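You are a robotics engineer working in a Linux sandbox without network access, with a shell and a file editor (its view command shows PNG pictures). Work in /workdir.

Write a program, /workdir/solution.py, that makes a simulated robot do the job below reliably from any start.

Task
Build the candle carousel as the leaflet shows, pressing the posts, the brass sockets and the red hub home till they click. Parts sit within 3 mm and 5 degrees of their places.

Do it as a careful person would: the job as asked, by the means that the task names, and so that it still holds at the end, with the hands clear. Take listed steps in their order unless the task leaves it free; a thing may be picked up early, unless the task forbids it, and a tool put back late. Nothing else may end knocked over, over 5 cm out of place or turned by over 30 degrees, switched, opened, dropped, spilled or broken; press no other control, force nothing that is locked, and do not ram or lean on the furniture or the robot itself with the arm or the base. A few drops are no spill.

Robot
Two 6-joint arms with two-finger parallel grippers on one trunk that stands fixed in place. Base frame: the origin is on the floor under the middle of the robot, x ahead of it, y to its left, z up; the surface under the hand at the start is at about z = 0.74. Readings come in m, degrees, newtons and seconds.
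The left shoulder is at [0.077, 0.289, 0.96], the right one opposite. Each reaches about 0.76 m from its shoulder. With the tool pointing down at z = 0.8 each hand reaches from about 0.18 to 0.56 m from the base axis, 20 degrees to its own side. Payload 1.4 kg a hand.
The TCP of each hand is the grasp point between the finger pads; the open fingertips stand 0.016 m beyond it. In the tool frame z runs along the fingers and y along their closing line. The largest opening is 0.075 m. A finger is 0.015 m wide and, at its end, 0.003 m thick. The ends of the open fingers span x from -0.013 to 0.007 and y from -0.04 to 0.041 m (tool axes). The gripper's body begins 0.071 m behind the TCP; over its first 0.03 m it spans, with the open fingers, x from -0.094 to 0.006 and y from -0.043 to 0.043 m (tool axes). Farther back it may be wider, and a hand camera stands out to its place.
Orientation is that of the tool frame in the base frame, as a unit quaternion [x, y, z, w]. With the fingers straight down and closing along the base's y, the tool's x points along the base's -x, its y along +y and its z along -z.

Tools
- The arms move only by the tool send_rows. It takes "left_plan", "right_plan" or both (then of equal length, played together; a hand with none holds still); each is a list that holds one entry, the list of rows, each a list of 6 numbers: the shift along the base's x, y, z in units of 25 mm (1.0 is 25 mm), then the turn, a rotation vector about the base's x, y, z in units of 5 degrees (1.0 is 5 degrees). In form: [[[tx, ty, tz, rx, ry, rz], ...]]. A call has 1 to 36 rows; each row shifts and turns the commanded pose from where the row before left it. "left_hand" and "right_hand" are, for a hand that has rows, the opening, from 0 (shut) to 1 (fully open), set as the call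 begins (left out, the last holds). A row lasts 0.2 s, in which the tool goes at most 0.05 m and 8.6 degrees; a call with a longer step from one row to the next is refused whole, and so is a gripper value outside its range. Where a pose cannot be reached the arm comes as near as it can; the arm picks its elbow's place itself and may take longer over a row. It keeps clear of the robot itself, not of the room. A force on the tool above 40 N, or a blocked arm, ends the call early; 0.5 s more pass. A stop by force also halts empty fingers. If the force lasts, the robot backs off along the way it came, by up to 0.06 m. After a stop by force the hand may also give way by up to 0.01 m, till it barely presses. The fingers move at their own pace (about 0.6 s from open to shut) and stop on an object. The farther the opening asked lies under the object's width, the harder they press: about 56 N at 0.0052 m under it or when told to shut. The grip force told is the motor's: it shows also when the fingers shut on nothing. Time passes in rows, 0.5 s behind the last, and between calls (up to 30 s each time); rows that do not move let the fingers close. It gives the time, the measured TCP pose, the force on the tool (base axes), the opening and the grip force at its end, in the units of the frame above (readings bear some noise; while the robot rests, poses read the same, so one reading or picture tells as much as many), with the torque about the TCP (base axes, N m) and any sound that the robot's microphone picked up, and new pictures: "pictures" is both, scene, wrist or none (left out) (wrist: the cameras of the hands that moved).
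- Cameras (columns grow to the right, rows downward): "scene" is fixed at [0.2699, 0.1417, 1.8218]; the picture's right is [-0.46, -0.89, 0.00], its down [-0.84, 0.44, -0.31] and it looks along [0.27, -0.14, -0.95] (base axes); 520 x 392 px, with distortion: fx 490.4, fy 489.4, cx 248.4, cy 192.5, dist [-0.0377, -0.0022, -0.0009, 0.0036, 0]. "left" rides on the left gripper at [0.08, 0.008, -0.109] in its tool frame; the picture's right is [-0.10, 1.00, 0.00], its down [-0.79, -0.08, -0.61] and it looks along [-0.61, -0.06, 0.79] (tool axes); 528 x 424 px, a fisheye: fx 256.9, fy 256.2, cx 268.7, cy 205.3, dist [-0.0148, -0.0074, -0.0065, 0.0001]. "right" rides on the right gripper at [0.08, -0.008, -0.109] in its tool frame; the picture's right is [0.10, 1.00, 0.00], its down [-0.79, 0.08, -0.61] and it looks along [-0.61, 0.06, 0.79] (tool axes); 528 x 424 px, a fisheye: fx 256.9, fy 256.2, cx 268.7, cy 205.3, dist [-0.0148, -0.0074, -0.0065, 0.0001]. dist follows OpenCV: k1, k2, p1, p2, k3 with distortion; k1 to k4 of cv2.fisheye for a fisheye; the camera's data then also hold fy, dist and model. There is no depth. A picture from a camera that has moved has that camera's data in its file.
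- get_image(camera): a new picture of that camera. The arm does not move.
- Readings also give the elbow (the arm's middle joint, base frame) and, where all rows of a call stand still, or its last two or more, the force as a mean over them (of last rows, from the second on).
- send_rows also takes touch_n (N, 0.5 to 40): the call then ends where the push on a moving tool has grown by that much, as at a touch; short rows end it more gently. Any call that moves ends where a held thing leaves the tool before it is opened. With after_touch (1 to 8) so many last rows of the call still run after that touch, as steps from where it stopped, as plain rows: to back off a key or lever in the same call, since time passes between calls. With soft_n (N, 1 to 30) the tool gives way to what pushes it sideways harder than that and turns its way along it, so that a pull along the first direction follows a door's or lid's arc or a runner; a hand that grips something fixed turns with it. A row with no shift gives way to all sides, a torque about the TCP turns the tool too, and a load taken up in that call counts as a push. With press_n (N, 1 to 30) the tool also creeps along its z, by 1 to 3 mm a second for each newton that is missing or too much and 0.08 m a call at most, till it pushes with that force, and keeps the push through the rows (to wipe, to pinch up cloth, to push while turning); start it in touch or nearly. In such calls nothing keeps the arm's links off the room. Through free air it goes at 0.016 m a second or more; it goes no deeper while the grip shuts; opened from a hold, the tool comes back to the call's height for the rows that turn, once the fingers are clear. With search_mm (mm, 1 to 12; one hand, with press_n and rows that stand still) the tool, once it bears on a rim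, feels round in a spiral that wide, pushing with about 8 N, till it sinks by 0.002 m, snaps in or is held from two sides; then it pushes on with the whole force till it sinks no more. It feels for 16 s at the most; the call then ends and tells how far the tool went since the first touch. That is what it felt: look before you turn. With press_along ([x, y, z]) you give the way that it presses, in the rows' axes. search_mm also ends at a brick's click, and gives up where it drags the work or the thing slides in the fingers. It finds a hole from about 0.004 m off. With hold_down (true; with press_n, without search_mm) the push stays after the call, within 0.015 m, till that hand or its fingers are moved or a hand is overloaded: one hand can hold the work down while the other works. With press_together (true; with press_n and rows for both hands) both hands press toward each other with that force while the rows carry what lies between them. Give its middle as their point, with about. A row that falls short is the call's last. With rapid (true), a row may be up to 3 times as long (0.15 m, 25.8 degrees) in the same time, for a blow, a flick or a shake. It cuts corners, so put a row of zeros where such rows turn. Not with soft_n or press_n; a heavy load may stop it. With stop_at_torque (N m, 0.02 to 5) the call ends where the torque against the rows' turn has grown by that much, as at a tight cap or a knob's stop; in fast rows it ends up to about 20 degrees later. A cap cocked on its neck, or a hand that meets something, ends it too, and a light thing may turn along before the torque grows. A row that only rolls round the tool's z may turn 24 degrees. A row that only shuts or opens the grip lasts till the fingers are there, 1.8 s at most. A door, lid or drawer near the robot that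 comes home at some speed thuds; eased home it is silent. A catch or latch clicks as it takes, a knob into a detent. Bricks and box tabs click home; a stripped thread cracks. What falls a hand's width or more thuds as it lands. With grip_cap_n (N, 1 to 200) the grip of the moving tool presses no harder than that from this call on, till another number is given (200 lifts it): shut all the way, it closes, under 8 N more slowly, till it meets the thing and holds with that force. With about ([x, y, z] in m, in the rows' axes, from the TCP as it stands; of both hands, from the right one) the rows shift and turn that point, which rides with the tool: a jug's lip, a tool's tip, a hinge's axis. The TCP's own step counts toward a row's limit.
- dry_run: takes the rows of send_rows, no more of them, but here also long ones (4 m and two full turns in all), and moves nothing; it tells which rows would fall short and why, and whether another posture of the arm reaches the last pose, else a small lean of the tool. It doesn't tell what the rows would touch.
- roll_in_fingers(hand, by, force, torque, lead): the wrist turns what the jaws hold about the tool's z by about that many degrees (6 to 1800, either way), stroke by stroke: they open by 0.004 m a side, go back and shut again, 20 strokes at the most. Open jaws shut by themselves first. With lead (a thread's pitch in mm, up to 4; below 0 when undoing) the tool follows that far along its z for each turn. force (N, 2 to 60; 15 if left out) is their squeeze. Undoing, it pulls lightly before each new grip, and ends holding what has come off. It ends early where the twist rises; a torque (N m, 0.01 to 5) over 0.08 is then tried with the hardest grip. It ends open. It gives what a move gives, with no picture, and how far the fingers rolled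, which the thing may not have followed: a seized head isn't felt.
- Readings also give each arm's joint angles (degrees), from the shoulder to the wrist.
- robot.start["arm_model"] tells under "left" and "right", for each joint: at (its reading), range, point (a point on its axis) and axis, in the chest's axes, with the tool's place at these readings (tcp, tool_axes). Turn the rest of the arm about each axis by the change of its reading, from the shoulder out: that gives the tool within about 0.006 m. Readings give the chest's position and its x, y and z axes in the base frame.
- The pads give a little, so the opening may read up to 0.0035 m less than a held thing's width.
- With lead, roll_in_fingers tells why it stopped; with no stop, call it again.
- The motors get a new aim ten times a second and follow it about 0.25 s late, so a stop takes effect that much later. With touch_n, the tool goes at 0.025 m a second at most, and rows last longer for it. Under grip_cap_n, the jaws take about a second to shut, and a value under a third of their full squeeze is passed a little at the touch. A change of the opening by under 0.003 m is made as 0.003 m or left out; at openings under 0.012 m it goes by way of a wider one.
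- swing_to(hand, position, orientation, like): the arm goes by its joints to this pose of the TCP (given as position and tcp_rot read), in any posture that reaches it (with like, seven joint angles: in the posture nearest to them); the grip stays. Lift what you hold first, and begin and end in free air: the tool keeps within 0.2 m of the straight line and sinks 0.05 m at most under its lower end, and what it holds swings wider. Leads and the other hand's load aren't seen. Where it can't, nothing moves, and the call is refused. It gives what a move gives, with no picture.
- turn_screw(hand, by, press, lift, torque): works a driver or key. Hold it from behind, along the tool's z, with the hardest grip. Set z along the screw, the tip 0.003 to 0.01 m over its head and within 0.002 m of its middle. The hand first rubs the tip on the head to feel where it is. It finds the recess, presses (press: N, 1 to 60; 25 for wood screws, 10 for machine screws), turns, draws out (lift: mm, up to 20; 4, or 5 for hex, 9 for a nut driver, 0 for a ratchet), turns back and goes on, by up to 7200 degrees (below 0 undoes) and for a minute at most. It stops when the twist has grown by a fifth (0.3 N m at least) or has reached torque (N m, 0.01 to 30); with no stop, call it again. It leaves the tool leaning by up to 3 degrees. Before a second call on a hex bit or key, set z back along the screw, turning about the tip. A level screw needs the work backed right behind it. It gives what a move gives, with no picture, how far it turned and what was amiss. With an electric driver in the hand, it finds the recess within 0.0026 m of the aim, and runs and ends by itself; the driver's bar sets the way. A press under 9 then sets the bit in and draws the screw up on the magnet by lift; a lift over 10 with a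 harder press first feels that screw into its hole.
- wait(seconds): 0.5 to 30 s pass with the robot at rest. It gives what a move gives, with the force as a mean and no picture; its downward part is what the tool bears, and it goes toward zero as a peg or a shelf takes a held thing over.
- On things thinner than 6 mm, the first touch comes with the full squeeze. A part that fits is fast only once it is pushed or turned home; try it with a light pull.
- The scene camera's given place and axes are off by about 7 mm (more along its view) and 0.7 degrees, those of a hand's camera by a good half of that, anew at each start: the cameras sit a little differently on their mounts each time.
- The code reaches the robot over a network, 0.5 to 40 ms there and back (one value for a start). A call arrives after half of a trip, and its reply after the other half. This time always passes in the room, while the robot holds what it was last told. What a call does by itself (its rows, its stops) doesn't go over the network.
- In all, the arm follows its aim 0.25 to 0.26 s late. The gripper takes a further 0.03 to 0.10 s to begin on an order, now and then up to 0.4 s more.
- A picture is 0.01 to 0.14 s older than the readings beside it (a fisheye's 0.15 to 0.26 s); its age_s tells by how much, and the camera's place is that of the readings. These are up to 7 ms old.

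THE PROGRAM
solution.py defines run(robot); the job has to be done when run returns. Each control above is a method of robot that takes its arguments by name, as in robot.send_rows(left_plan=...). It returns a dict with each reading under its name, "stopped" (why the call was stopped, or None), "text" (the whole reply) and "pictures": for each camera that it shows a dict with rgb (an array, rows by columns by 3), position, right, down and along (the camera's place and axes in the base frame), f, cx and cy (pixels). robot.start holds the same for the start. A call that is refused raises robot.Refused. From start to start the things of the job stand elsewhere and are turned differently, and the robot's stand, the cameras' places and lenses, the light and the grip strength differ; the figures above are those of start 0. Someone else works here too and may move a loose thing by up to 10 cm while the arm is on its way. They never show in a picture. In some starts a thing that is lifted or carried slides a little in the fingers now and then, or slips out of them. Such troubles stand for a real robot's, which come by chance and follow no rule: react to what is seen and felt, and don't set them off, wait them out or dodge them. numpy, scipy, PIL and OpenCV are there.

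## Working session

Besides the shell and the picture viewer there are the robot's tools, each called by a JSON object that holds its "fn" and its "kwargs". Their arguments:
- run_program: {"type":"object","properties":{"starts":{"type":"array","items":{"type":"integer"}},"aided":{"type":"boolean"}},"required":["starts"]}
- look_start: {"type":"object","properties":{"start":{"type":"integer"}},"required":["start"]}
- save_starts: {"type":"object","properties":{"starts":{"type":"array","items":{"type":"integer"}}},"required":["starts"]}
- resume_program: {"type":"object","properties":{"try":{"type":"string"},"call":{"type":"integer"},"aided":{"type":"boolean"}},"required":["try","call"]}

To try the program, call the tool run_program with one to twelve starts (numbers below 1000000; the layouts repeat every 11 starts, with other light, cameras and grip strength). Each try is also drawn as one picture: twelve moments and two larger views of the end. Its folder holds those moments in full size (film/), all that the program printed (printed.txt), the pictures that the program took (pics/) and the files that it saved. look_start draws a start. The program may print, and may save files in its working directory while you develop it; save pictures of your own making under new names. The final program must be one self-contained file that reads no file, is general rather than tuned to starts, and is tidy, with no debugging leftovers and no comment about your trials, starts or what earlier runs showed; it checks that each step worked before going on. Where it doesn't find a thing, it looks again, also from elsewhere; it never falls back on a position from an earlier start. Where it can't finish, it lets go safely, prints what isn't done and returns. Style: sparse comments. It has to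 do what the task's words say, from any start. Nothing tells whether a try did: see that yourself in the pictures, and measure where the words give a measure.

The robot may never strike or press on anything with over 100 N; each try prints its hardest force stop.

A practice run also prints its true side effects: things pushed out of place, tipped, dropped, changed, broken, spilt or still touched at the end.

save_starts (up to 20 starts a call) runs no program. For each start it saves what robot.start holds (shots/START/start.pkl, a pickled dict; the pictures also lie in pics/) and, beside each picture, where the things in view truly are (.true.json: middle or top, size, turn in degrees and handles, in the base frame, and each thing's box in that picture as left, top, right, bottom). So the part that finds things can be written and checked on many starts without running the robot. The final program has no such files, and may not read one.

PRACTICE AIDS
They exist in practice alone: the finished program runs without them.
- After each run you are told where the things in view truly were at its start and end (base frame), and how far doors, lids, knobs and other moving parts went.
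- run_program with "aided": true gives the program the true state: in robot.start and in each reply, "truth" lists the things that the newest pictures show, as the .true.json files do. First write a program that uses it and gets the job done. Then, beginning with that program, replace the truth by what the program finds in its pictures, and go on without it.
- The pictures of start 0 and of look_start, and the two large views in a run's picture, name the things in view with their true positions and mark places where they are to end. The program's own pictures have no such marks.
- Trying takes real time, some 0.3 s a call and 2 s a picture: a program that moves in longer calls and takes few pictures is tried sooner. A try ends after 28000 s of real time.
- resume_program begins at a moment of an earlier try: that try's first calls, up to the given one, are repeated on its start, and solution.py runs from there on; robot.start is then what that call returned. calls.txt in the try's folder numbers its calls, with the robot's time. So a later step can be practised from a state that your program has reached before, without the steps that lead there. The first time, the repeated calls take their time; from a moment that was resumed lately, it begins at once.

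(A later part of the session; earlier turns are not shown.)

```bash
cd /workdir; cat src/50_arm.py
```

```text
# ---------------------------------------------------------------- moving

class Trouble(Exception):
    """A step went otherwise than planned."""


class Blocked(Trouble):
    """The arm met more resistance than the robot allows."""


class NoWay(Trouble):
    """No free path was found; nothing has moved."""


class NoRoom(Trouble):
    """No grip suits both the place where a part is and its goal."""


class Lost(Trouble):
    """A part was sought everywhere in vain."""


DOWN = pose(turn=(0, np.pi, 0))
EASY = np.array([0, 30, 80, 40, 90, 0]) * DEG
SHOULDER = np.eye(6)[1]
FULL_WIDTH = 0.075
PAD = np.array([0, 0, 7 * MM])
ROOMY = 0.033


def tool_turn(yaw, pitch):
    """Fingers down, then leant forward by `pitch` toward the heading `yaw`; both may be arrays."""
    T = np.tile(np.eye(4), np.shape(yaw) + (1, 1))
    T[..., :3, :3] = Rotation.from_euler('ZY', np.stack([yaw, -np.asarray(pitch)], -1)).as_matrix()
    return T @ DOWN


class Arm(Hand):
    """Moves a hand in spite of its joints' friction and softness."""
    STIFFNESS = np.array([80, 80, 80, 10, 10, 10])
    # The lead that a sliding joint's command needs: when bare, for each N m of load, and against gravity.
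    FRICTION = np.array([[0.36, 0.45, 0.67, 1.24, 1.12, 0.9], [0, 0.13, 0.08, 0.2, 0.2, 0.15],
                         [0, -0.03, -0.03, -0.2, -0.25, -0.07]]) * DEG
    DRIFT = np.diag(spread(0.15, 0.15, 0.03, 0.03) ** 2)

    def __init__(self, world, side, robot):
        super().__init__(world, side, robot.start)
        self.robot, self.other = robot, None
        self.breakaway = np.array([[0, 0.2, 0.1, 0, 0, 0]] * 2) * DEG
        self.command, self.doubt = self.q.copy(), 50 * self.DRIFT
        self.clicked = self.gripping = False

    def friction(self, q):
        return self.FRICTION[0] + self.FRICTION[1] * np.abs(self.chain.weight(q))

    def idle(self, q):
        """The command under which the joints rest at q without strain."""
        return q + self.FRICTION[2] * self.chain.weight(q)

    def send(self, commands, **options):
        """Plays joint commands as rows, one row to each if it is near enough."""
        path = [self.command]
        for command in np.clip(commands, self.chain.low + 0.5 * DEG, self.chain.high - 0.5 * DEG):
            A, B = self.chain.forward(np.array([path[-1], command]))[0]
            count = int(max(norm(B[:3, 3] - A[:3, 3]) / 0.04, norm(turn_between(A, B)) / (7 * DEG))) + 1
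            path += list(np.linspace(path[-1], command, count + 1)[1:])
        T = self.chain.forward(np.array(path))[0]
        shifts = np.diff(T[:, :3, 3], axis=0)
        rows = np.c_[shifts / 0.025, turn_between(T[:-1], T[1:]) / (5 * DEG)].tolist()
        for first in range(0, len(rows), 36):
            try:
                reply = self.robot.send_rows(**{self.side + '_plan': [rows[first:first + 36]]}, **options)
            except self.robot.Refused as refusal:
                self.command = path[first]
                raise Trouble(f'a move was refused: {refusal}') from refusal
            self.read(reply)
            self.other.read(reply)
            self.doubt = self.doubt + self.DRIFT
            self.clicked |= any(sound in str(reply.get('heard')) for sound in ('snap', 'click'))
            if reply['stopped']:
                self.command, self.doubt = self.q.copy(), 400 * self.DRIFT
                blocked = 'blocked' in reply['stopped'] or 'force' in reply['stopped']
                raise (Blocked if blocked else Trouble)(reply['stopped'])
            short = re.search(r'\(row (\d+): ([^;]*); short by ([\d.]+) m', reply['text'])
            if short:
                i = first + int(short[1]) - 1
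                share = max(1 - float(short[3]) / (norm(shifts[i]) + 1e-6), 0)
                self.command, self.doubt = path[i] + share * (path[i + 1] - path[i]), 400 * self.DRIFT
                raise Blocked(f'the {self.side} arm fell short: {short[2]}')
        self.command = path[-1]

    def reckon(self, way):
        """Joints that slid to rest this way tell where the robot's slowly drifting command really stands."""
        per_twist = np.linalg.inv(self.chain.jacobian(self.q))
        H = per_twist[way != 0]
        over = (self.idle(self.q) + way * self.friction(self.q) - self.command)[way != 0]
        gain = self.doubt @ H.T @ np.linalg.inv(H @ self.doubt @ H.T + (0.22 * DEG) ** 2 * np.eye(len(H)))
        self.command = self.command + per_twist @ gain @ np.clip(over, -1.2 * DEG, 1.2 * DEG)
        self.doubt = self.doubt - gain @ H @ self.doubt

    def follow(self, path, free=True, force=np.zeros(3)):
        """Runs through true postures, a row to each, leading every joint by its friction."""
        path = np.vstack([self.true_joints(), path])
        steps = np.diff(path, axis=0)
        way = np.sign(steps) * (np.abs(steps).sum(0) > 0.15 * DEG)
        readings = path[1:] - self.error(path[1:]) - self.world.x[self.scatter]
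        commands = self.idle(readings) + way * (self.friction(readings) + self.LASH) + self.give(self.rates(PAD), force)
        self.send(np.vstack([commands, commands[-1]]))
        if free:
            self.reckon(way[-1] * (np.abs(steps[-4:].sum(0)) > 0.8 * DEG))

    def swing(self, q, pace=1.0):
        """A straight move in joint space."""
        start = self.true_joints()
        T = self.chain.forward(np.linspace(start, q, 9))[0]
        length = norm(np.diff(T[:, :3, 3], axis=0), axis=1).sum() + 0.25 * norm(turn_between(T[:-1], T[1:]), axis=1).sum()
        seconds = max(length / 0.2, np.abs(q - start).max() / (25 * DEG))
        self.follow(start + (q - start) * eased(seconds / pace)[:, None])

    def line(self, goal, speed=0.06, **options):
        """A straight move of the tool, slowed where it asks much of the joints."""
        T, q = self.pose(), self.true_joints()
        shift, turn = goal[:3, 3] - T[:3, 3], turn_between(T, goal)
        length = max(norm(shift) + 0.15 * norm(turn), 0.25 * np.abs(self.chain.solve(goal, q)[0] - q).max())
        self.glide(np.array([shifted(pose(turn=turn * t) @ shifted(T, -T[:3, 3]), T[:3, 3] + shift * t)
                             for t in eased(length / speed)]), **options)

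    def glide(self, poses, **options):
        path, reached = self.chain.solve(poses, self.true_joints())
        reached = np.cumprod(reached & (path[:, 2] > 12 * DEG)) > 0
        if reached.mean() < 0.5:
            raise Trouble(f'the {self.side} arm cannot reach that far')
        self.follow(path[reached], **options)

    def nudge(self, change):
        """Moves the joints by fractions of a degree, with a short pulse past their friction."""
        way, before = np.sign(change), self.q
        size = np.abs(change + (way * self.LASH - self.play)) * (way != 0)
        size = np.minimum(size, 0.6 * DEG)
        which = ((way > 0).astype(int), np.arange(6))
        push = self.friction(before) + self.breakaway[which] + np.sqrt(5 * DEG * size)
        self.send(self.idle(before) + way * np.array([push, size, size]))
        moved = self.q - before
        lack = np.sqrt(5 * DEG * size) - np.sqrt(5 * DEG * np.maximum(moved * way, 0))
        self.breakaway[which] = np.clip(self.breakaway[which] + 0.3 * lack * (way != 0), -0.9 * DEG, 1.4 * DEG)
        self.reckon(np.sign(moved) * (way == 0) * (np.abs(moved) > 0.6 * DEG))

    def miss(self, goal, point):
        """The shift of a point of the tool, and the turn, that remain to the goal."""
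        T = self.pose()
        return np.r_[apply(goal, point) - apply(T, point), turn_between(T, goal)]

    def rates(self, point):
        return self.chain.jacobian(self.true_joints(), apply(self.pose(), point))

    def fall(self, point):
        """The shift and turn, for each metre of descent, when the shoulder alone lowers a point of the tool."""
        way = self.rates(point)[:, 1]
        return way / -way[2]

    def settle(self, goal, point, weights, within, falling=False):
        """Nudges a point of the tool onto its goal or, if `falling`, onto the line along which it will fall there."""
        for _ in range(7):
            miss, J = self.miss(goal, point), self.rates(point)
            used = np.arange(6) > (2 if falling else 0)
            if falling:
                miss, J = miss + self.fall(point) * miss[2], J + np.outer(self.fall(point), J[2])
            miss, J = miss * weights, J * weights[:, None]
            for _ in range(5):
                A = J * used
                change = np.linalg.solve(A.T @ A + 0.03 ** 2 * np.eye(6), A.T @ miss)
                effect = np.where(used, np.abs(change) * norm(J, axis=0), 1)
                if effect.min() > 0.3 * MM:
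                    break
                used[effect.argmin()] = False
            if norm(J @ (change * used)) < within:
                return
            self.nudge(0.8 * change * used)

    def give(self, rates, force):
        """How far the joint commands must lead for a point that moves at these rates to bear with a force."""
        return force @ rates[..., :3, :] * (1 / self.STIFFNESS + self.SAG)

    def dip(self, point, depth):
        """Lowers a point by the shoulder alone; the other joints stick, so that it keeps to its line."""
        lead = self.friction(self.q)[1] + 0.3 * DEG + depth / -self.rates(point)[2, 1] * np.r_[0, eased(depth / 0.012), 1]
        self.send(self.idle(self.q) + np.outer(lead, SHOULDER))

    def wiggle(self, point, down=4.0, sideways=1.5):
        """Bears down lightly while pushing round in a circle, to work a peg off a rim and into its hole."""
        friction, rates = self.friction(self.q), self.rates(point)
        lead = self.give(rates, -down * UP) + friction * SHOULDER
        rows = [0.5 * lead * SHOULDER, lead * [1, 1, 0.5, 0.3, 0.3, 0.3], lead]
        for angle in np.arange(1, 13) * 55 * DEG:
            push = self.give(rates, sideways * np.array([np.cos(angle), np.sin(angle), 0]))
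            rows.append(lead + push + np.clip(3 * push, -friction, friction) * [0, 0, 0, 1, 1, 0])
        self.send(self.idle(self.q) + np.array(rows + [lead, 0.5 * lead, 0.3 * friction * SHOULDER]))

    def push(self, point, force):
        """One stroke: bears straight down at a point of the tool and eases off again. True if something clicked."""
        rest, rates = self.idle(self.q), self.rates(point)
        give = self.give(rates, -force * UP)
        rows = int(np.clip(norm(rates[:3] @ give) / 0.014, 3, 21))
        share = np.r_[np.linspace(0, 1, rows + 1)[1:], 1, 1, np.linspace(1, 0, rows // 2 + 2)[1:]]
        try:
            self.send(rest + give * share[:, None])
        except Blocked:
            self.send(np.linspace(self.command, rest, 5)[1:])
        note('push', force, self.pose()[:3, 3] * 1000, self.clicked)
        return self.clicked

    def set_width(self, width):
        self.send(self.idle(self.q)[None])
        self.gripping = width == 0
        self.send(self.command[None], **{self.side + '_hand': float(np.clip(width / FULL_WIDTH, 0, 1))})

    def reach(self, q):
        """How far the joints are from the ends of their useful ranges."""
        low = np.maximum(self.chain.low, np.array([-90, -90, 18, -90, 15, -180]) * DEG)
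        high = np.minimum(self.chain.high, np.array([90, 180, 168, 90, 165, 180]) * DEG)
        return np.minimum(q - low, high - q).min(-1)

    def leeway(self, commands):
        """How far the commanded camera stays from the zone around the trunk that the robot refuses to enter."""
        eye = (self.chain.forward(commands)[0] @ self.camera.nominal)[..., :3, 3]
        over = eye[..., [0, 2]] - [0.165, 0.84]
        return norm(np.maximum(over, 0), axis=-1) + np.minimum(over.max(-1), 0) - 0.025

    def posture(self, targets):
        """Postures for tool poses, and the reach that each has to spare."""
        bearing = np.arctan2(*(targets[..., :2, 3] - self.chain.points[0, :2]).T[::-1])
        q, reached = self.chain.solve(targets, EASY - np.eye(6)[0] * np.asarray(bearing)[..., None])
        return q, np.where(reached, self.reach(q), -1)

    def clearance(self, q, width=None, cap=0.03, floor=TABLE):
        """The least gap, up to `cap`, between the arm with its load and all else, for a stack of postures."""
        T = self.chain.forward(q)[0]
        width = self.width if width is None else width
        carried = [(self, np.eye(4))] + [(f, pose((0, s * width / 2, 0))) for f, s in zip(self.fingers, (-1, 1))]
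        carried += [(b, b.local()) for b in self.world.bodies if b.parent is self and b.kind in KINDS and b.known]
        things = [(s, b.pose()) for b in self.world.bodies if b.present() and not b.rides_on(self) for s in b.solids if s.hides]
        middles, sizes = np.array([apply(B, s.middle) for s, B in things]), np.array([s.size for s, _ in things])
        other_balls, other_radii = self.other.links(self.other.true_joints())
        other_radii = other_radii - (not self.other.known)
        balls, radii = self.links(q)
        gap = np.minimum(cap, (norm(balls[:, :, None] - other_balls, axis=-1) - radii[:, None] - other_radii).min((1, 2)))
        gap = np.minimum(gap, (balls[..., 2] - radii).min(1) - floor)
        near = norm(balls[:, :, None] - middles, axis=-1).min((0, 1)) < sizes + 0.05 + cap
        for solid, B in [t for t, n in zip(things, near) if n]:
            gap = np.minimum(gap, (solid.distance(apply(inverse(B), balls)) - radii).min(1))
        for body, local in carried:
            for solid in body.solids:
                if not solid.hides:
                    continue
                S = T @ local
                middle, points = apply(S, solid.middle[None]), apply(S, solid.balls[:, :3])
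                gap = np.minimum(gap, points[..., 2].min(1) - floor + (4 * MM if body.kind == 'finger' else 0))
                gap = np.minimum(gap, (solid.distance(apply(inverse(S), other_balls)) - other_radii).min(1))
                near = norm(middle - middles, axis=-1) - sizes - solid.size < gap[:, None]
                for j in np.flatnonzero(near.any(0)):
                    k, (other, B) = np.flatnonzero(near[:, j]), things[j]
                    k = k[other.distance(apply(inverse(B), middle[k, 0])) - solid.size < gap[k]]
                    if len(k):
                        there = other.distance(apply(inverse(B), points[k])) - solid.balls[:, 3]
                        back = solid.distance(apply(inverse(S[k]) @ B, other.balls[:, :3])) - other.balls[:, 3]
                        gap[k] = np.minimum(gap[k], np.minimum(there.min(1), back.min(1)))
        return gap

    def room(self, *args, **options):
        """The clearance once the other arm is out of the way."""
        with left_out(self.other):
            return self.clearance(*args, **options)

    def crowded(self, q):
        """Whether the other arm is in the way of any of these postures."""
        rest = [b for b in self.world.bodies if not b.rides_on(self) and not b.rides_on(self.other)]
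        with left_out(*rest):
            return self.clearance(q, floor=0).min() < 0.029

    def way_out(self, q, gauge):
        """The posture that ends the best straight line from a tight posture into the open."""
        T, start = self.chain.forward(q)[0], gauge(q[None], cap=0.04)[0]
        back = -unit((T[:3, 2] + 0.3 * unit(T[:3, 3] - self.chain.points[0])) * [1, 1, 0])
        ways = unit(np.array([up * UP + away * back + aside * np.cross(UP, back) for up in (0, 0.4, 1)
                              for away in (-0.4, 0, 0.4, 1) for aside in (-0.5, 0, 0.5) if up or away or aside]))
        paths, costs, options = np.tile(q, (len(ways), 1)), np.zeros(len(ways)), [(10 * max(ROOMY - start, 0), q)]
        for distance in np.r_[0.004, np.arange(0.01, 0.16, 0.01)] if start < ROOMY else ():
            paths, reached = self.chain.solve(shifted(np.tile(T, (len(ways), 1, 1)), ways * distance), paths, 6)
            gaps = gauge(paths, cap=0.04)
            costs = costs + 0.002 + 0.25 * np.maximum(ROOMY - gaps, 0) + 20 * np.maximum(start - 0.5 * MM - gaps, 0)
            k = np.flatnonzero(reached & (self.reach(paths) > min(self.reach(q), 2 * DEG) - DEG))
            options += zip(costs[k] + 10 * np.maximum(ROOMY - gaps[k], 0), paths[k])
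            k = k[costs[k] < min(cost for cost, _ in options)]
            ways, paths, costs = ways[k], paths[k], costs[k]
            if not len(k):
                break
        return min(options, key=lambda option: option[0])[1]

    def withdraw(self):
        """Leaves a tight spot; straight up at first if the hand or its load touches something."""
        q = self.true_joints()
        if self.clearance(q[None])[0] < MM:
            poses = np.array([shifted(self.pose(), UP * rise) for rise in np.arange(0.01, 0.07, 0.01)])
            self.line(poses[self.clearance(self.chain.solve(poses, q)[0], cap=0.003).argmax()], 0.03, free=False)
        goal = self.chain.forward(self.way_out(self.true_joints(), self.clearance))[0]
        if norm(self.miss(goal, PAD)[:3]) > 2 * MM:
            note('withdraw', self.miss(goal, PAD)[:3] * 1000)
            self.line(goal)

    def waypoints(self, ends, count):
        """Roomy postures above and behind the two ends of a way."""
        T = self.chain.forward(ends)[0][np.arange(count) % 2]
        back = unit((T[:, :3, 3] - self.chain.points[0]) * [1, 1, 0] + 0.6 * T[:, :3, 2] * [1, 1, 0])
        size = RANDOM.uniform(0.1, 1, (count, 1)) ** 0.5
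        shift = RANDOM.uniform(0, 0.26, (count, 1)) * UP - RANDOM.uniform(0, 0.24, (count, 1)) * back
        q = self.chain.solve(shifted(T, size * (shift + RANDOM.normal(0, 0.025, (count, 3)))), ends[np.arange(count) % 2], 8)[0]
        q += (ends.mean(0) - q) * np.clip(RANDOM.normal(0, 0.5, (count, 1)), 0, 1) * [1, 0, 0, 0, 1, 1] * size
        q = np.clip(q, self.chain.low + 4 * DEG, np.minimum(self.chain.high - 4 * DEG, 148 * DEG))
        return q[(self.clearance(q) > 0.027) & (self.chain.forward(q)[0][:, 0, 3] > 0.2)]

    def travel(self, goal):
        """Goes to a posture by the shortest roomy way."""
        self.withdraw()
        nodes = np.array([self.true_joints(), goal])
        tight, ends, lacks = self.clearance(nodes), self.chain.forward(nodes)[0][:, :3, 3], {}

        def lack(i, j):
            if (i, j) not in lacks:
                q = np.linspace(nodes[i], nodes[j], int(np.abs(nodes[j] - nodes[i]).max() / (1.5 * DEG)) + 4)
                away = norm(self.chain.forward(q)[0][:, None, :3, 3] - ends, axis=-1)
                wanted = np.minimum((tight + 0.15 * away).min(1) - 3 * MM, 0.026)
                lacks[i, j] = ((wanted - self.clearance(q)) / np.maximum(wanted, 2 * MM)).max()
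            return lacks[i, j]

        for count, allowed in ((0, 0), (24, 0), (24, 0.15), (30, 0.3), (40, 0.5), (60, 0.7)):
            if count:
                nodes = np.vstack([nodes, self.waypoints(nodes[:2], count)])
            cost = 0.25 + norm((nodes[:, None] - nodes) * [1, 1, 0.8, 0.5, 0.4, 0.2], axis=-1)
            for i, j in [edge for edge, value in lacks.items() if value > allowed]:
                cost[i, j] = cost[j, i] = 0
            for _ in range(60):
                previous, route = dijkstra(cost, indices=0, return_predecessors=True)[1], [1]
                while previous[route[0]] >= 0:
                    route.insert(0, previous[route[0]])
                if route[0] != 0:
                    break
                blocked = next(((i, j) for i, j in zip(route, route[1:]) if lack(*sorted((i, j))) > allowed), None)
                if blocked is None:
                    note('route', len(route), allowed, len(lacks))
                    for i in route[1:]:
                        self.swing(nodes[i], 1 - allowed)
                    return
                cost[blocked] = cost[blocked[::-1]] = 0
                for i in set(blocked) - {0, 1}:
                    cost[i] += 0.12 * (cost[i] > 0)
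        raise NoWay(f'the {self.side} arm finds no free way')


def eased(seconds):
    t = np.linspace(0, 1, max(int(np.ceil(seconds / 0.2 * 1.25)), 2) + 1)[1:]
    return 0.5 * t + 0.5 * t * t * (3 - 2 * t)
```

```bash
cd /workdir; cat src/60_bench.py
```

```text
# ---------------------------------------------------------------- the bench

class Kind:
    """How a part is gripped and fitted, in mm.

    `grips` lie on its middle line, and the pads stay `back` from them. `gates` are the heights over its seat at which
    it enters a hole, `rests` the directions in its own frame that may point down when it lies loose."""

    def __init__(self, side, width, grips, tip, gates, rests=(), press=False, turns=None, lever=0, back=0):
        self.side, self.width, self.grips, self.tip = side, width * MM, grips, tip * MM
        self.gates, self.depth, self.rests = np.array(gates) * MM, gates[0] * MM, rests
        self.press, self.turns, self.lever, self.back = press, turns, lever * MM, back * MM
        self.opening = min(self.width + 0.016, FULL_WIDTH)


KINDS = {
    'pin': Kind('right', 5, [(0, 0, 17, 0)], 0, [0]),
    'post': Kind('right', 15, [(0, 0, z, 0) for z in (75, 90)], -13.3, [13.3], [(1, 0, 0)], press=True),
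    'turntable': Kind('left', 7, [(0, 0, z, 0) for z in (80, 95, 110)], 0, [23], [-UP, (1, 0, 0.31)]),
    'tree': Kind('right', 23.8, [(0, 0, 14.5, 0)], -7.5, [7.5], [(1, 0, 0.16)]),
    'bar': Kind('right', 26, [(0, y, 6, 90) for y in (-26, -11)], 0, [44, 16.2], [-UP, (1, 0, 0)],
                turns=(0, 180), lever=78, back=6.5),
    'socket': Kind('right', 20.8, [(0, 0, 18, 0)], -10.6, [10.6], [(1, 0, 0.2), (1, 0, -1), UP], press=True),
    'candle': Kind('right', 14, [(0, 0, z, 0) for z in (40, 50)], 0, [15], [(1, 0, 0), -UP]),
    'hub': Kind('left', 58, [(0, 0, 13, 0)], 0, [16], [-UP, UP, (1, 0, 0)], press=True),
    'vane': Kind('left', 10, [(x, 0, 6, 0) for x in (25, 19)], -17, [17],
                 [(0.18, 0.63, -0.75), (0.1, -0.62, 0.77), (-0.14, 0.99, -0.06)], turns=(0,), lever=15, back=6.5),
}
WORK_AREA = {'base': (0.3, 0.66, -0.22, 0.14), 'tray': (0.4, 0.7, -0.52, -0.18), 'rack': (0.18, 0.55, 0.08, 0.42),
             'turntable': (0.38, 0.72, 0.0, 0.36), 'hub': (0.36, 0.7, 0.12, 0.47), 'bar': (0.24, 0.56, -0.48, -0.1)}
SEARCH_TURNS = {'tray': np.arange(-42, 43, 3), 'rack': np.arange(-51, 52, 3), 'bar': np.arange(-90, 90, 5)}
HOLE_PERIOD = {'base': 360, 'turntable': 120, 'hub': 60}
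VIEWS = [('right', 0.33, -0.25, 10, 25), ('left', 0.33, 0.25, -10, 25), ('right', 0.43, -0.36, -10, 25),
         ('left', 0.43, 0.27, 10, 25), ('right', 0.40, -0.13, 40, 15), ('left', 0.40, 0.14, -40, 15),
         ('right', 0.28, -0.36, -25, 5), ('left', 0.27, 0.32, 25, 5)]
SLIDE = np.array([1.5 * MM, 0.25 * MM, 1.5 * MM, 0.6 * DEG, 2 * DEG, 0.6 * DEG])
U = np.array([1e3, 1e3, 1e3, 57.3, 57.3, 57.3])


def note(*words):
    pass


class Bench:
    """The arms, the cameras and the kit, and the looking that keeps them known."""

    def __init__(self, robot):
        self.robot, world, shapes = robot, World(), kit_shapes()
        self.world, self.shares = world, {}
        self.arms = {side: Arm(world, side, robot) for side in ('left', 'right')}
        self.arms['left'].other, self.arms['right'].other = self.arms['right'], self.arms['left']
        scene = Body(world, 'camera', (), None, camera_pose(robot.start['pictures']['scene']), spread(6, 10, 0.7, 0.7))
        self.cameras = {'scene': scene, **{side: arm.camera for side, arm in self.arms.items()}}
        self.table = Body(world, 'table', (), None, pose((0.5, 0, TABLE)), spread(0, 1.5, 0.1, 0))
        Body(world, 'trunk', [box(None, (100, 172), (-520, 520), (740, 835))])
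        self.fence = Body(world, 'fence', [box(None, (700, 900), (-700, 600), (740, 1020)),
                                           box(None, (400, 900), (-900, -545), (740, 835))])
        self.things = {kind: Body(world, kind, shapes[kind], self.table, sd=np.zeros(6)) for kind in WORK_AREA}
        self.missing = list(self.things.values())
        for thing in self.missing:
            thing.known = False
        self.base, self.turntable, self.hub = (self.things[k] for k in ('base', 'turntable', 'hub'))
        self.pin = Body(world, 'pin', shapes['pin'], self.base, place(z=26), np.zeros(6))
        self.stock = {kind: [Body(world, kind, shapes[kind], self.things['tray'], place(*p), spread(0.4, 0.3, 0.7, 0))
                             for p in places] for kind, places in TRAY_PLACES.items()}
        self.stock['vane'] = [Body(world, 'vane', shapes['vane'], self.things['rack'],
                                   place(*p) @ pose(turn=(0, 2 * DEG, 0)), spread(0.4, 0.3, 0.7, 1)) for p in RACK_PLACES]
        self.slots = {kind: (parts[0].parent, [part.nominal for part in parts]) for kind, parts in self.stock.items()}

    def level(self, T):
        """The pose on the table, in the table's frame, that lies under T."""
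        T = inverse(self.table.pose()) @ T
        return pose((*T[:2, 3], 0), UP * heading(T[:3, 0]))

    def root(self, body):
        while body.parent is not self.table and body.parent not in self.arms.values():
            body = body.parent
        return body

    def stands(self, body):
        """Whether this is one of the larger things, upright on the table."""
        return body.kind in WORK_AREA and body.parent is self.table and body.local()[2, 2] > 0.99 and body.local()[2, 3] < 0.006

    def lose(self, part):
        """Forgets a part, all but the place where it was last."""
        part.put(self.table, inverse(self.table.pose()) @ part.pose(), np.zeros(6))
        part.known = False

    def slide(self, part, scale=1.0):
        """Allows for a held part's having slid between the pads."""
        part.loosen(SLIDE * scale, inverse(part.local()) @ pose(PAD))

    def shot(self, name):
        return Shot(self.cameras[name], self.robot.get_image(camera=name)['pictures'][name])

    def fit(self, shot, bodies):
        """Matches a group. Gives the share of its outlines that was found (None if out of view) and each body's."""
        saved, shares, quality = self.world.save(), {}, None
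        while bodies:
            result = shot.match(bodies)
            note('fit', shot, bodies, result)
            shares.update({b: share for b, (share, count) in zip(bodies, result) if count > 10})
            total = sum(count for _, count in result)
            if quality is None and total > 12:
                quality = sum(share * count for share, count in result) / total - 0.05 * max(shot.surprise - 6, 0)
            bad = [b for b in bodies if shares.get(b, 1) < 0.35]
            if total > 12 and quality >= 0.35 and not bad:
                break
            self.world.restore(saved)
            if total <= 12 or quality < 0.35:
                break
            bodies = [b for b in bodies if b not in bad]
        return quality, shares

    def mishaps(self, shot, thing, quality, shares):
        """Sets the state, turn by turn, to what may have befallen a thing."""
        rotor = self.turntable
        if thing.parent is not self.table:
            self.slide(thing, np.array([3, 1, 3, 1, 4, 1]))
            yield
            for angle in (15, -15, 30, -30, 50, -50) if quality < 0.55 else ():
                thing.put(thing.parent, pose(PAD, (0, angle * DEG, 0)) @ pose(-PAD) @ thing.local(), np.zeros(6))
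                self.slide(thing, np.array([3, 2, 3, 2, 4, 2]))
                yield
            return
        thing.loosen(spread(7, 0, 0, 3))
        if rotor.parent is thing:
            rotor.loosen(spread(0, 0, 0, 8))
        yield
        if rotor.parent is thing and any(share < 0.5 for body, share in shares.items() if body.rides_on(rotor)):
            shot.match([b for b in thing.group() if not b.rides_on(rotor)])
            turn = shot.best_turn(self.hub if self.hub.parent is rotor else rotor, 360)[0]
            rotor.put(thing, rotor.local() @ place(yaw=turn), spread(0.3, 0.3, 0.5, 4))
            yield

    def track(self, shot, thing):
        """Follows a thing, also if it has shifted. Gives the share of it that was seen, or None if it is out of view."""
        def merit(quality, shares):
            return (quality or 0) + 0.2 * min(shares.values(), default=0)

        before = self.world.save()
        best = self.fit(shot, thing.group())
        if best[0] is not None and merit(*best) < 0.76:
            state = self.world.save()
            self.world.restore(before)
            for _ in self.mishaps(shot, thing, *best):
                other = self.fit(shot, thing.group())
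                if merit(*other) > max(merit(*best) + 0.1, 0.55):
                    note('shifted', thing.kind, best[0], other[0])
                    best, state = other, self.world.save()
                self.world.restore(before)
                if merit(*best) > 0.76:
                    break
            self.world.restore(state)
        if best[0] is not None and best[0] < 0.45 and self.stands(thing):
            found = self.find(shot, thing)
            if found:
                return found
        self.shares.update(best[1])
        return best[0]

    def find(self, shot, thing):
        """Seeks a thing where such things stand, or around where it last stood."""
        saved, last = self.world.save(), thing.pose()
        region, turns = WORK_AREA[thing.kind], SEARCH_TURNS.get(thing.kind, [0])
        if thing.known:
            region = last[[0, 0, 1, 1], 3] + [-0.14, 0.14, -0.14, 0.14]
            turns = [heading(last[:3, 0]) / DEG] if thing.kind in HOLE_PERIOD else turns
        for score, T in shot.candidates(thing, np.eye(4), region, turns):
            if score < 0.35:
                continue
            thing.put(self.table, self.level(T), spread(6, 0.2, 0.1, 4))
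            if thing.kind in HOLE_PERIOD and len(thing.group()) <= 2:
                shot.match([thing])
                turn, dark = shot.best_turn(thing, HOLE_PERIOD[thing.kind])
                T = thing.pose() @ place(yaw=turn)
                self.world.restore(saved)
                note('holes', thing.kind, turn, dark)
                if dark < 0.4:
                    continue
                thing.put(self.table, self.level(T), spread(6, 0.2, 0.1, 4))
            quality, shares = self.fit(shot, thing.group())
            note('find', thing.kind, score, T[:3, 3], quality, list(shares.values()))
            if (quality or 0) > 0.6 and shares.get(thing, 1) > 0.5 and np.median(list(shares.values())) > 0.5:
                self.shares.update(shares)
                self.missing = [t for t in self.missing if t is not thing]
                return quality
            self.world.restore(saved)

    def look(self, name, *wanted):
        """Takes a picture and matches the wanted bodies in it; `shares` then tells how well each was seen."""
        shot, self.shares = self.shot(name), {}
        for root in dict.fromkeys(self.root(b) for b in wanted):
            before = root.pose()
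            quality = self.track(shot, root)
            if quality is not None and quality < 0.35 and (root.parent is self.table or root.parent.side == name):
                if self.stands(root):
                    self.missing.append(root)
                elif root.parent is self.table:
                    self.lose(root)
                raise Trouble(f'the {root.kind} is not where it was')
            if root.parent is self.table and norm(root.pose()[:3, 3] - before[:3, 3]) > 0.015:
                root.loosen(spread(10, 0, 0, 3))
                raise Trouble(f'the {root.kind} has moved')

    def scan(self, name):
        """Follows all things on the table in one picture, and seeks the missing ones."""
        shot, self.shares = self.shot(name), {}
        for thing in sorted(self.things.values(), key=lambda t: t in self.missing):
            if thing in self.missing:
                if thing.known or name == 'scene' or np.mean(WORK_AREA[thing.kind][2:]) * (1 - 2 * (name == 'right')) > -0.08:
                    self.find(shot, thing)
            elif thing.known and thing.parent is self.table:
                self.track(shot, thing)
        return shot

    def view(self, arm, tools, gap=ROOMY):
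        """Takes the hand to the first of these poses that has room, if there is one."""
        q, reach = arm.posture(np.array(tools))
        q = q[(reach > 0) & (arm.room(q, cap=0.08) > gap)]
        if len(q):
            self.go(arm, q[:1])
        return len(q) > 0

    def survey(self, least=0):
        """Looks over the table from above until all that stands on it is known."""
        for i, (side, x, y, yaw, pitch) in enumerate(VIEWS):
            if i >= least and not self.missing:
                return
            tools = [shifted(tool_turn(yaw * DEG, pitch * DEG), (x, y, z)) for z in (0.96, 1, 1.04)]
            if self.view(self.arms[side], tools, 0.07 if self.missing and not least else ROOMY):
                self.scan(side)
        if self.missing:
            for arm in self.arms.values():
                self.park(arm)
            self.scan('scene')
        if self.missing:
            raise Trouble('not found: ' + ', '.join(t.kind for t in self.missing))

    def park(self, arm):
        way = 1 if arm.side == 'left' else -1
        q = arm.posture(shifted(tool_turn(way * 0.5, 0.1), (0.24, way * 0.43, 0.98)))[0]
        if np.abs(q - arm.true_joints()).max() > 0.1:
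            arm.travel(q)

    def go(self, arm, postures):
        """Travels to the first of these postures, with the other arm clear of them all."""
        if arm.crowded(postures):
            self.park(arm.other)
        try:
            arm.travel(postures[0])
        except NoWay:
            self.park(arm.other)
            arm.travel(postures[0])

    def watch(self, arm, marks, part, postures):
        """Sets the idle arm's camera to see the marks across the working camera's line of sight.

        It keeps clear of the working arm's coming postures, the last of which is the one to be watched."""
        n, middle, worker, mount = 2500, marks.mean(0), arm.other, arm.camera.local()
        T = tool_turn(heading(middle - arm.chain.points[0]) + RANDOM.uniform(-1.3, 1.3, n), RANDOM.uniform(0.1, 1.35, n))
        ray = unit(np.c_[RANDOM.uniform(-0.55, 0.1, n), RANDOM.uniform(-0.9, 0.9, n), np.ones(n)])
        T[:, :3, 3] = middle - (T[:, :3, :3] @ (mount[:3, 3] + ray * RANDOM.uniform(0.15, 0.34, (n, 1)))[..., None])[..., 0]
        T[0] = arm.pose()
        eyes = (T @ mount)[:, :3, 3]
        sight = unit(middle - eyes)
        own_sight = unit(middle - (worker.chain.forward(postures[-1])[0] @ worker.camera.local())[:3, 3])
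        merit = norm(np.cross(sight, own_sight), axis=1) / (norm(middle - eyes, axis=1) + 0.1)
        uv, seen = project(self.robot.start['pictures'][arm.side], apply(inverse(T @ mount), marks))
        merit *= ramp(-sight[:, 2], 0.05, 0.3) * ramp(-sight[:, 2], 0.95, 0.5) * seen.all(1)
        merit *= ramp(norm(uv.mean(1) - [265, 190], axis=1), 330, 120) * ramp(uv[..., 1].min(1), 20, 70)
        merit[0] *= 1.25
        order = np.argsort(-merit)[:1200]
        q, reach = arm.posture(T[order])
        order, q = order[reach > 6 * DEG][:400], q[reach > 6 * DEG][:400]
        now = worker.q
        for posture in postures:
            worker.q = posture - worker.error(posture)
            free = arm.clearance(q, cap=0.04) > np.where(order, 0.036, 0.031) if len(q) else []
            order, q = order[free], q[free]
        with left_out(arm, part):
            hidden = np.array([trace(self.world, worker.camera, eyes[i], marks)[0].mean() for i in order[:60]])
        worker.q = now
        merit = merit[order[:60]] * (1 - hidden) ** 2
        note('watch', merit.max() if len(merit) else None, len(q), len(merit) and order[merit.argmax()])
        for i in np.argsort(-merit)[:3]:
            with suppress(NoWay):
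                if order[i]:
                    arm.travel(q[i])
                return True
        self.park(arm)
        return False
```

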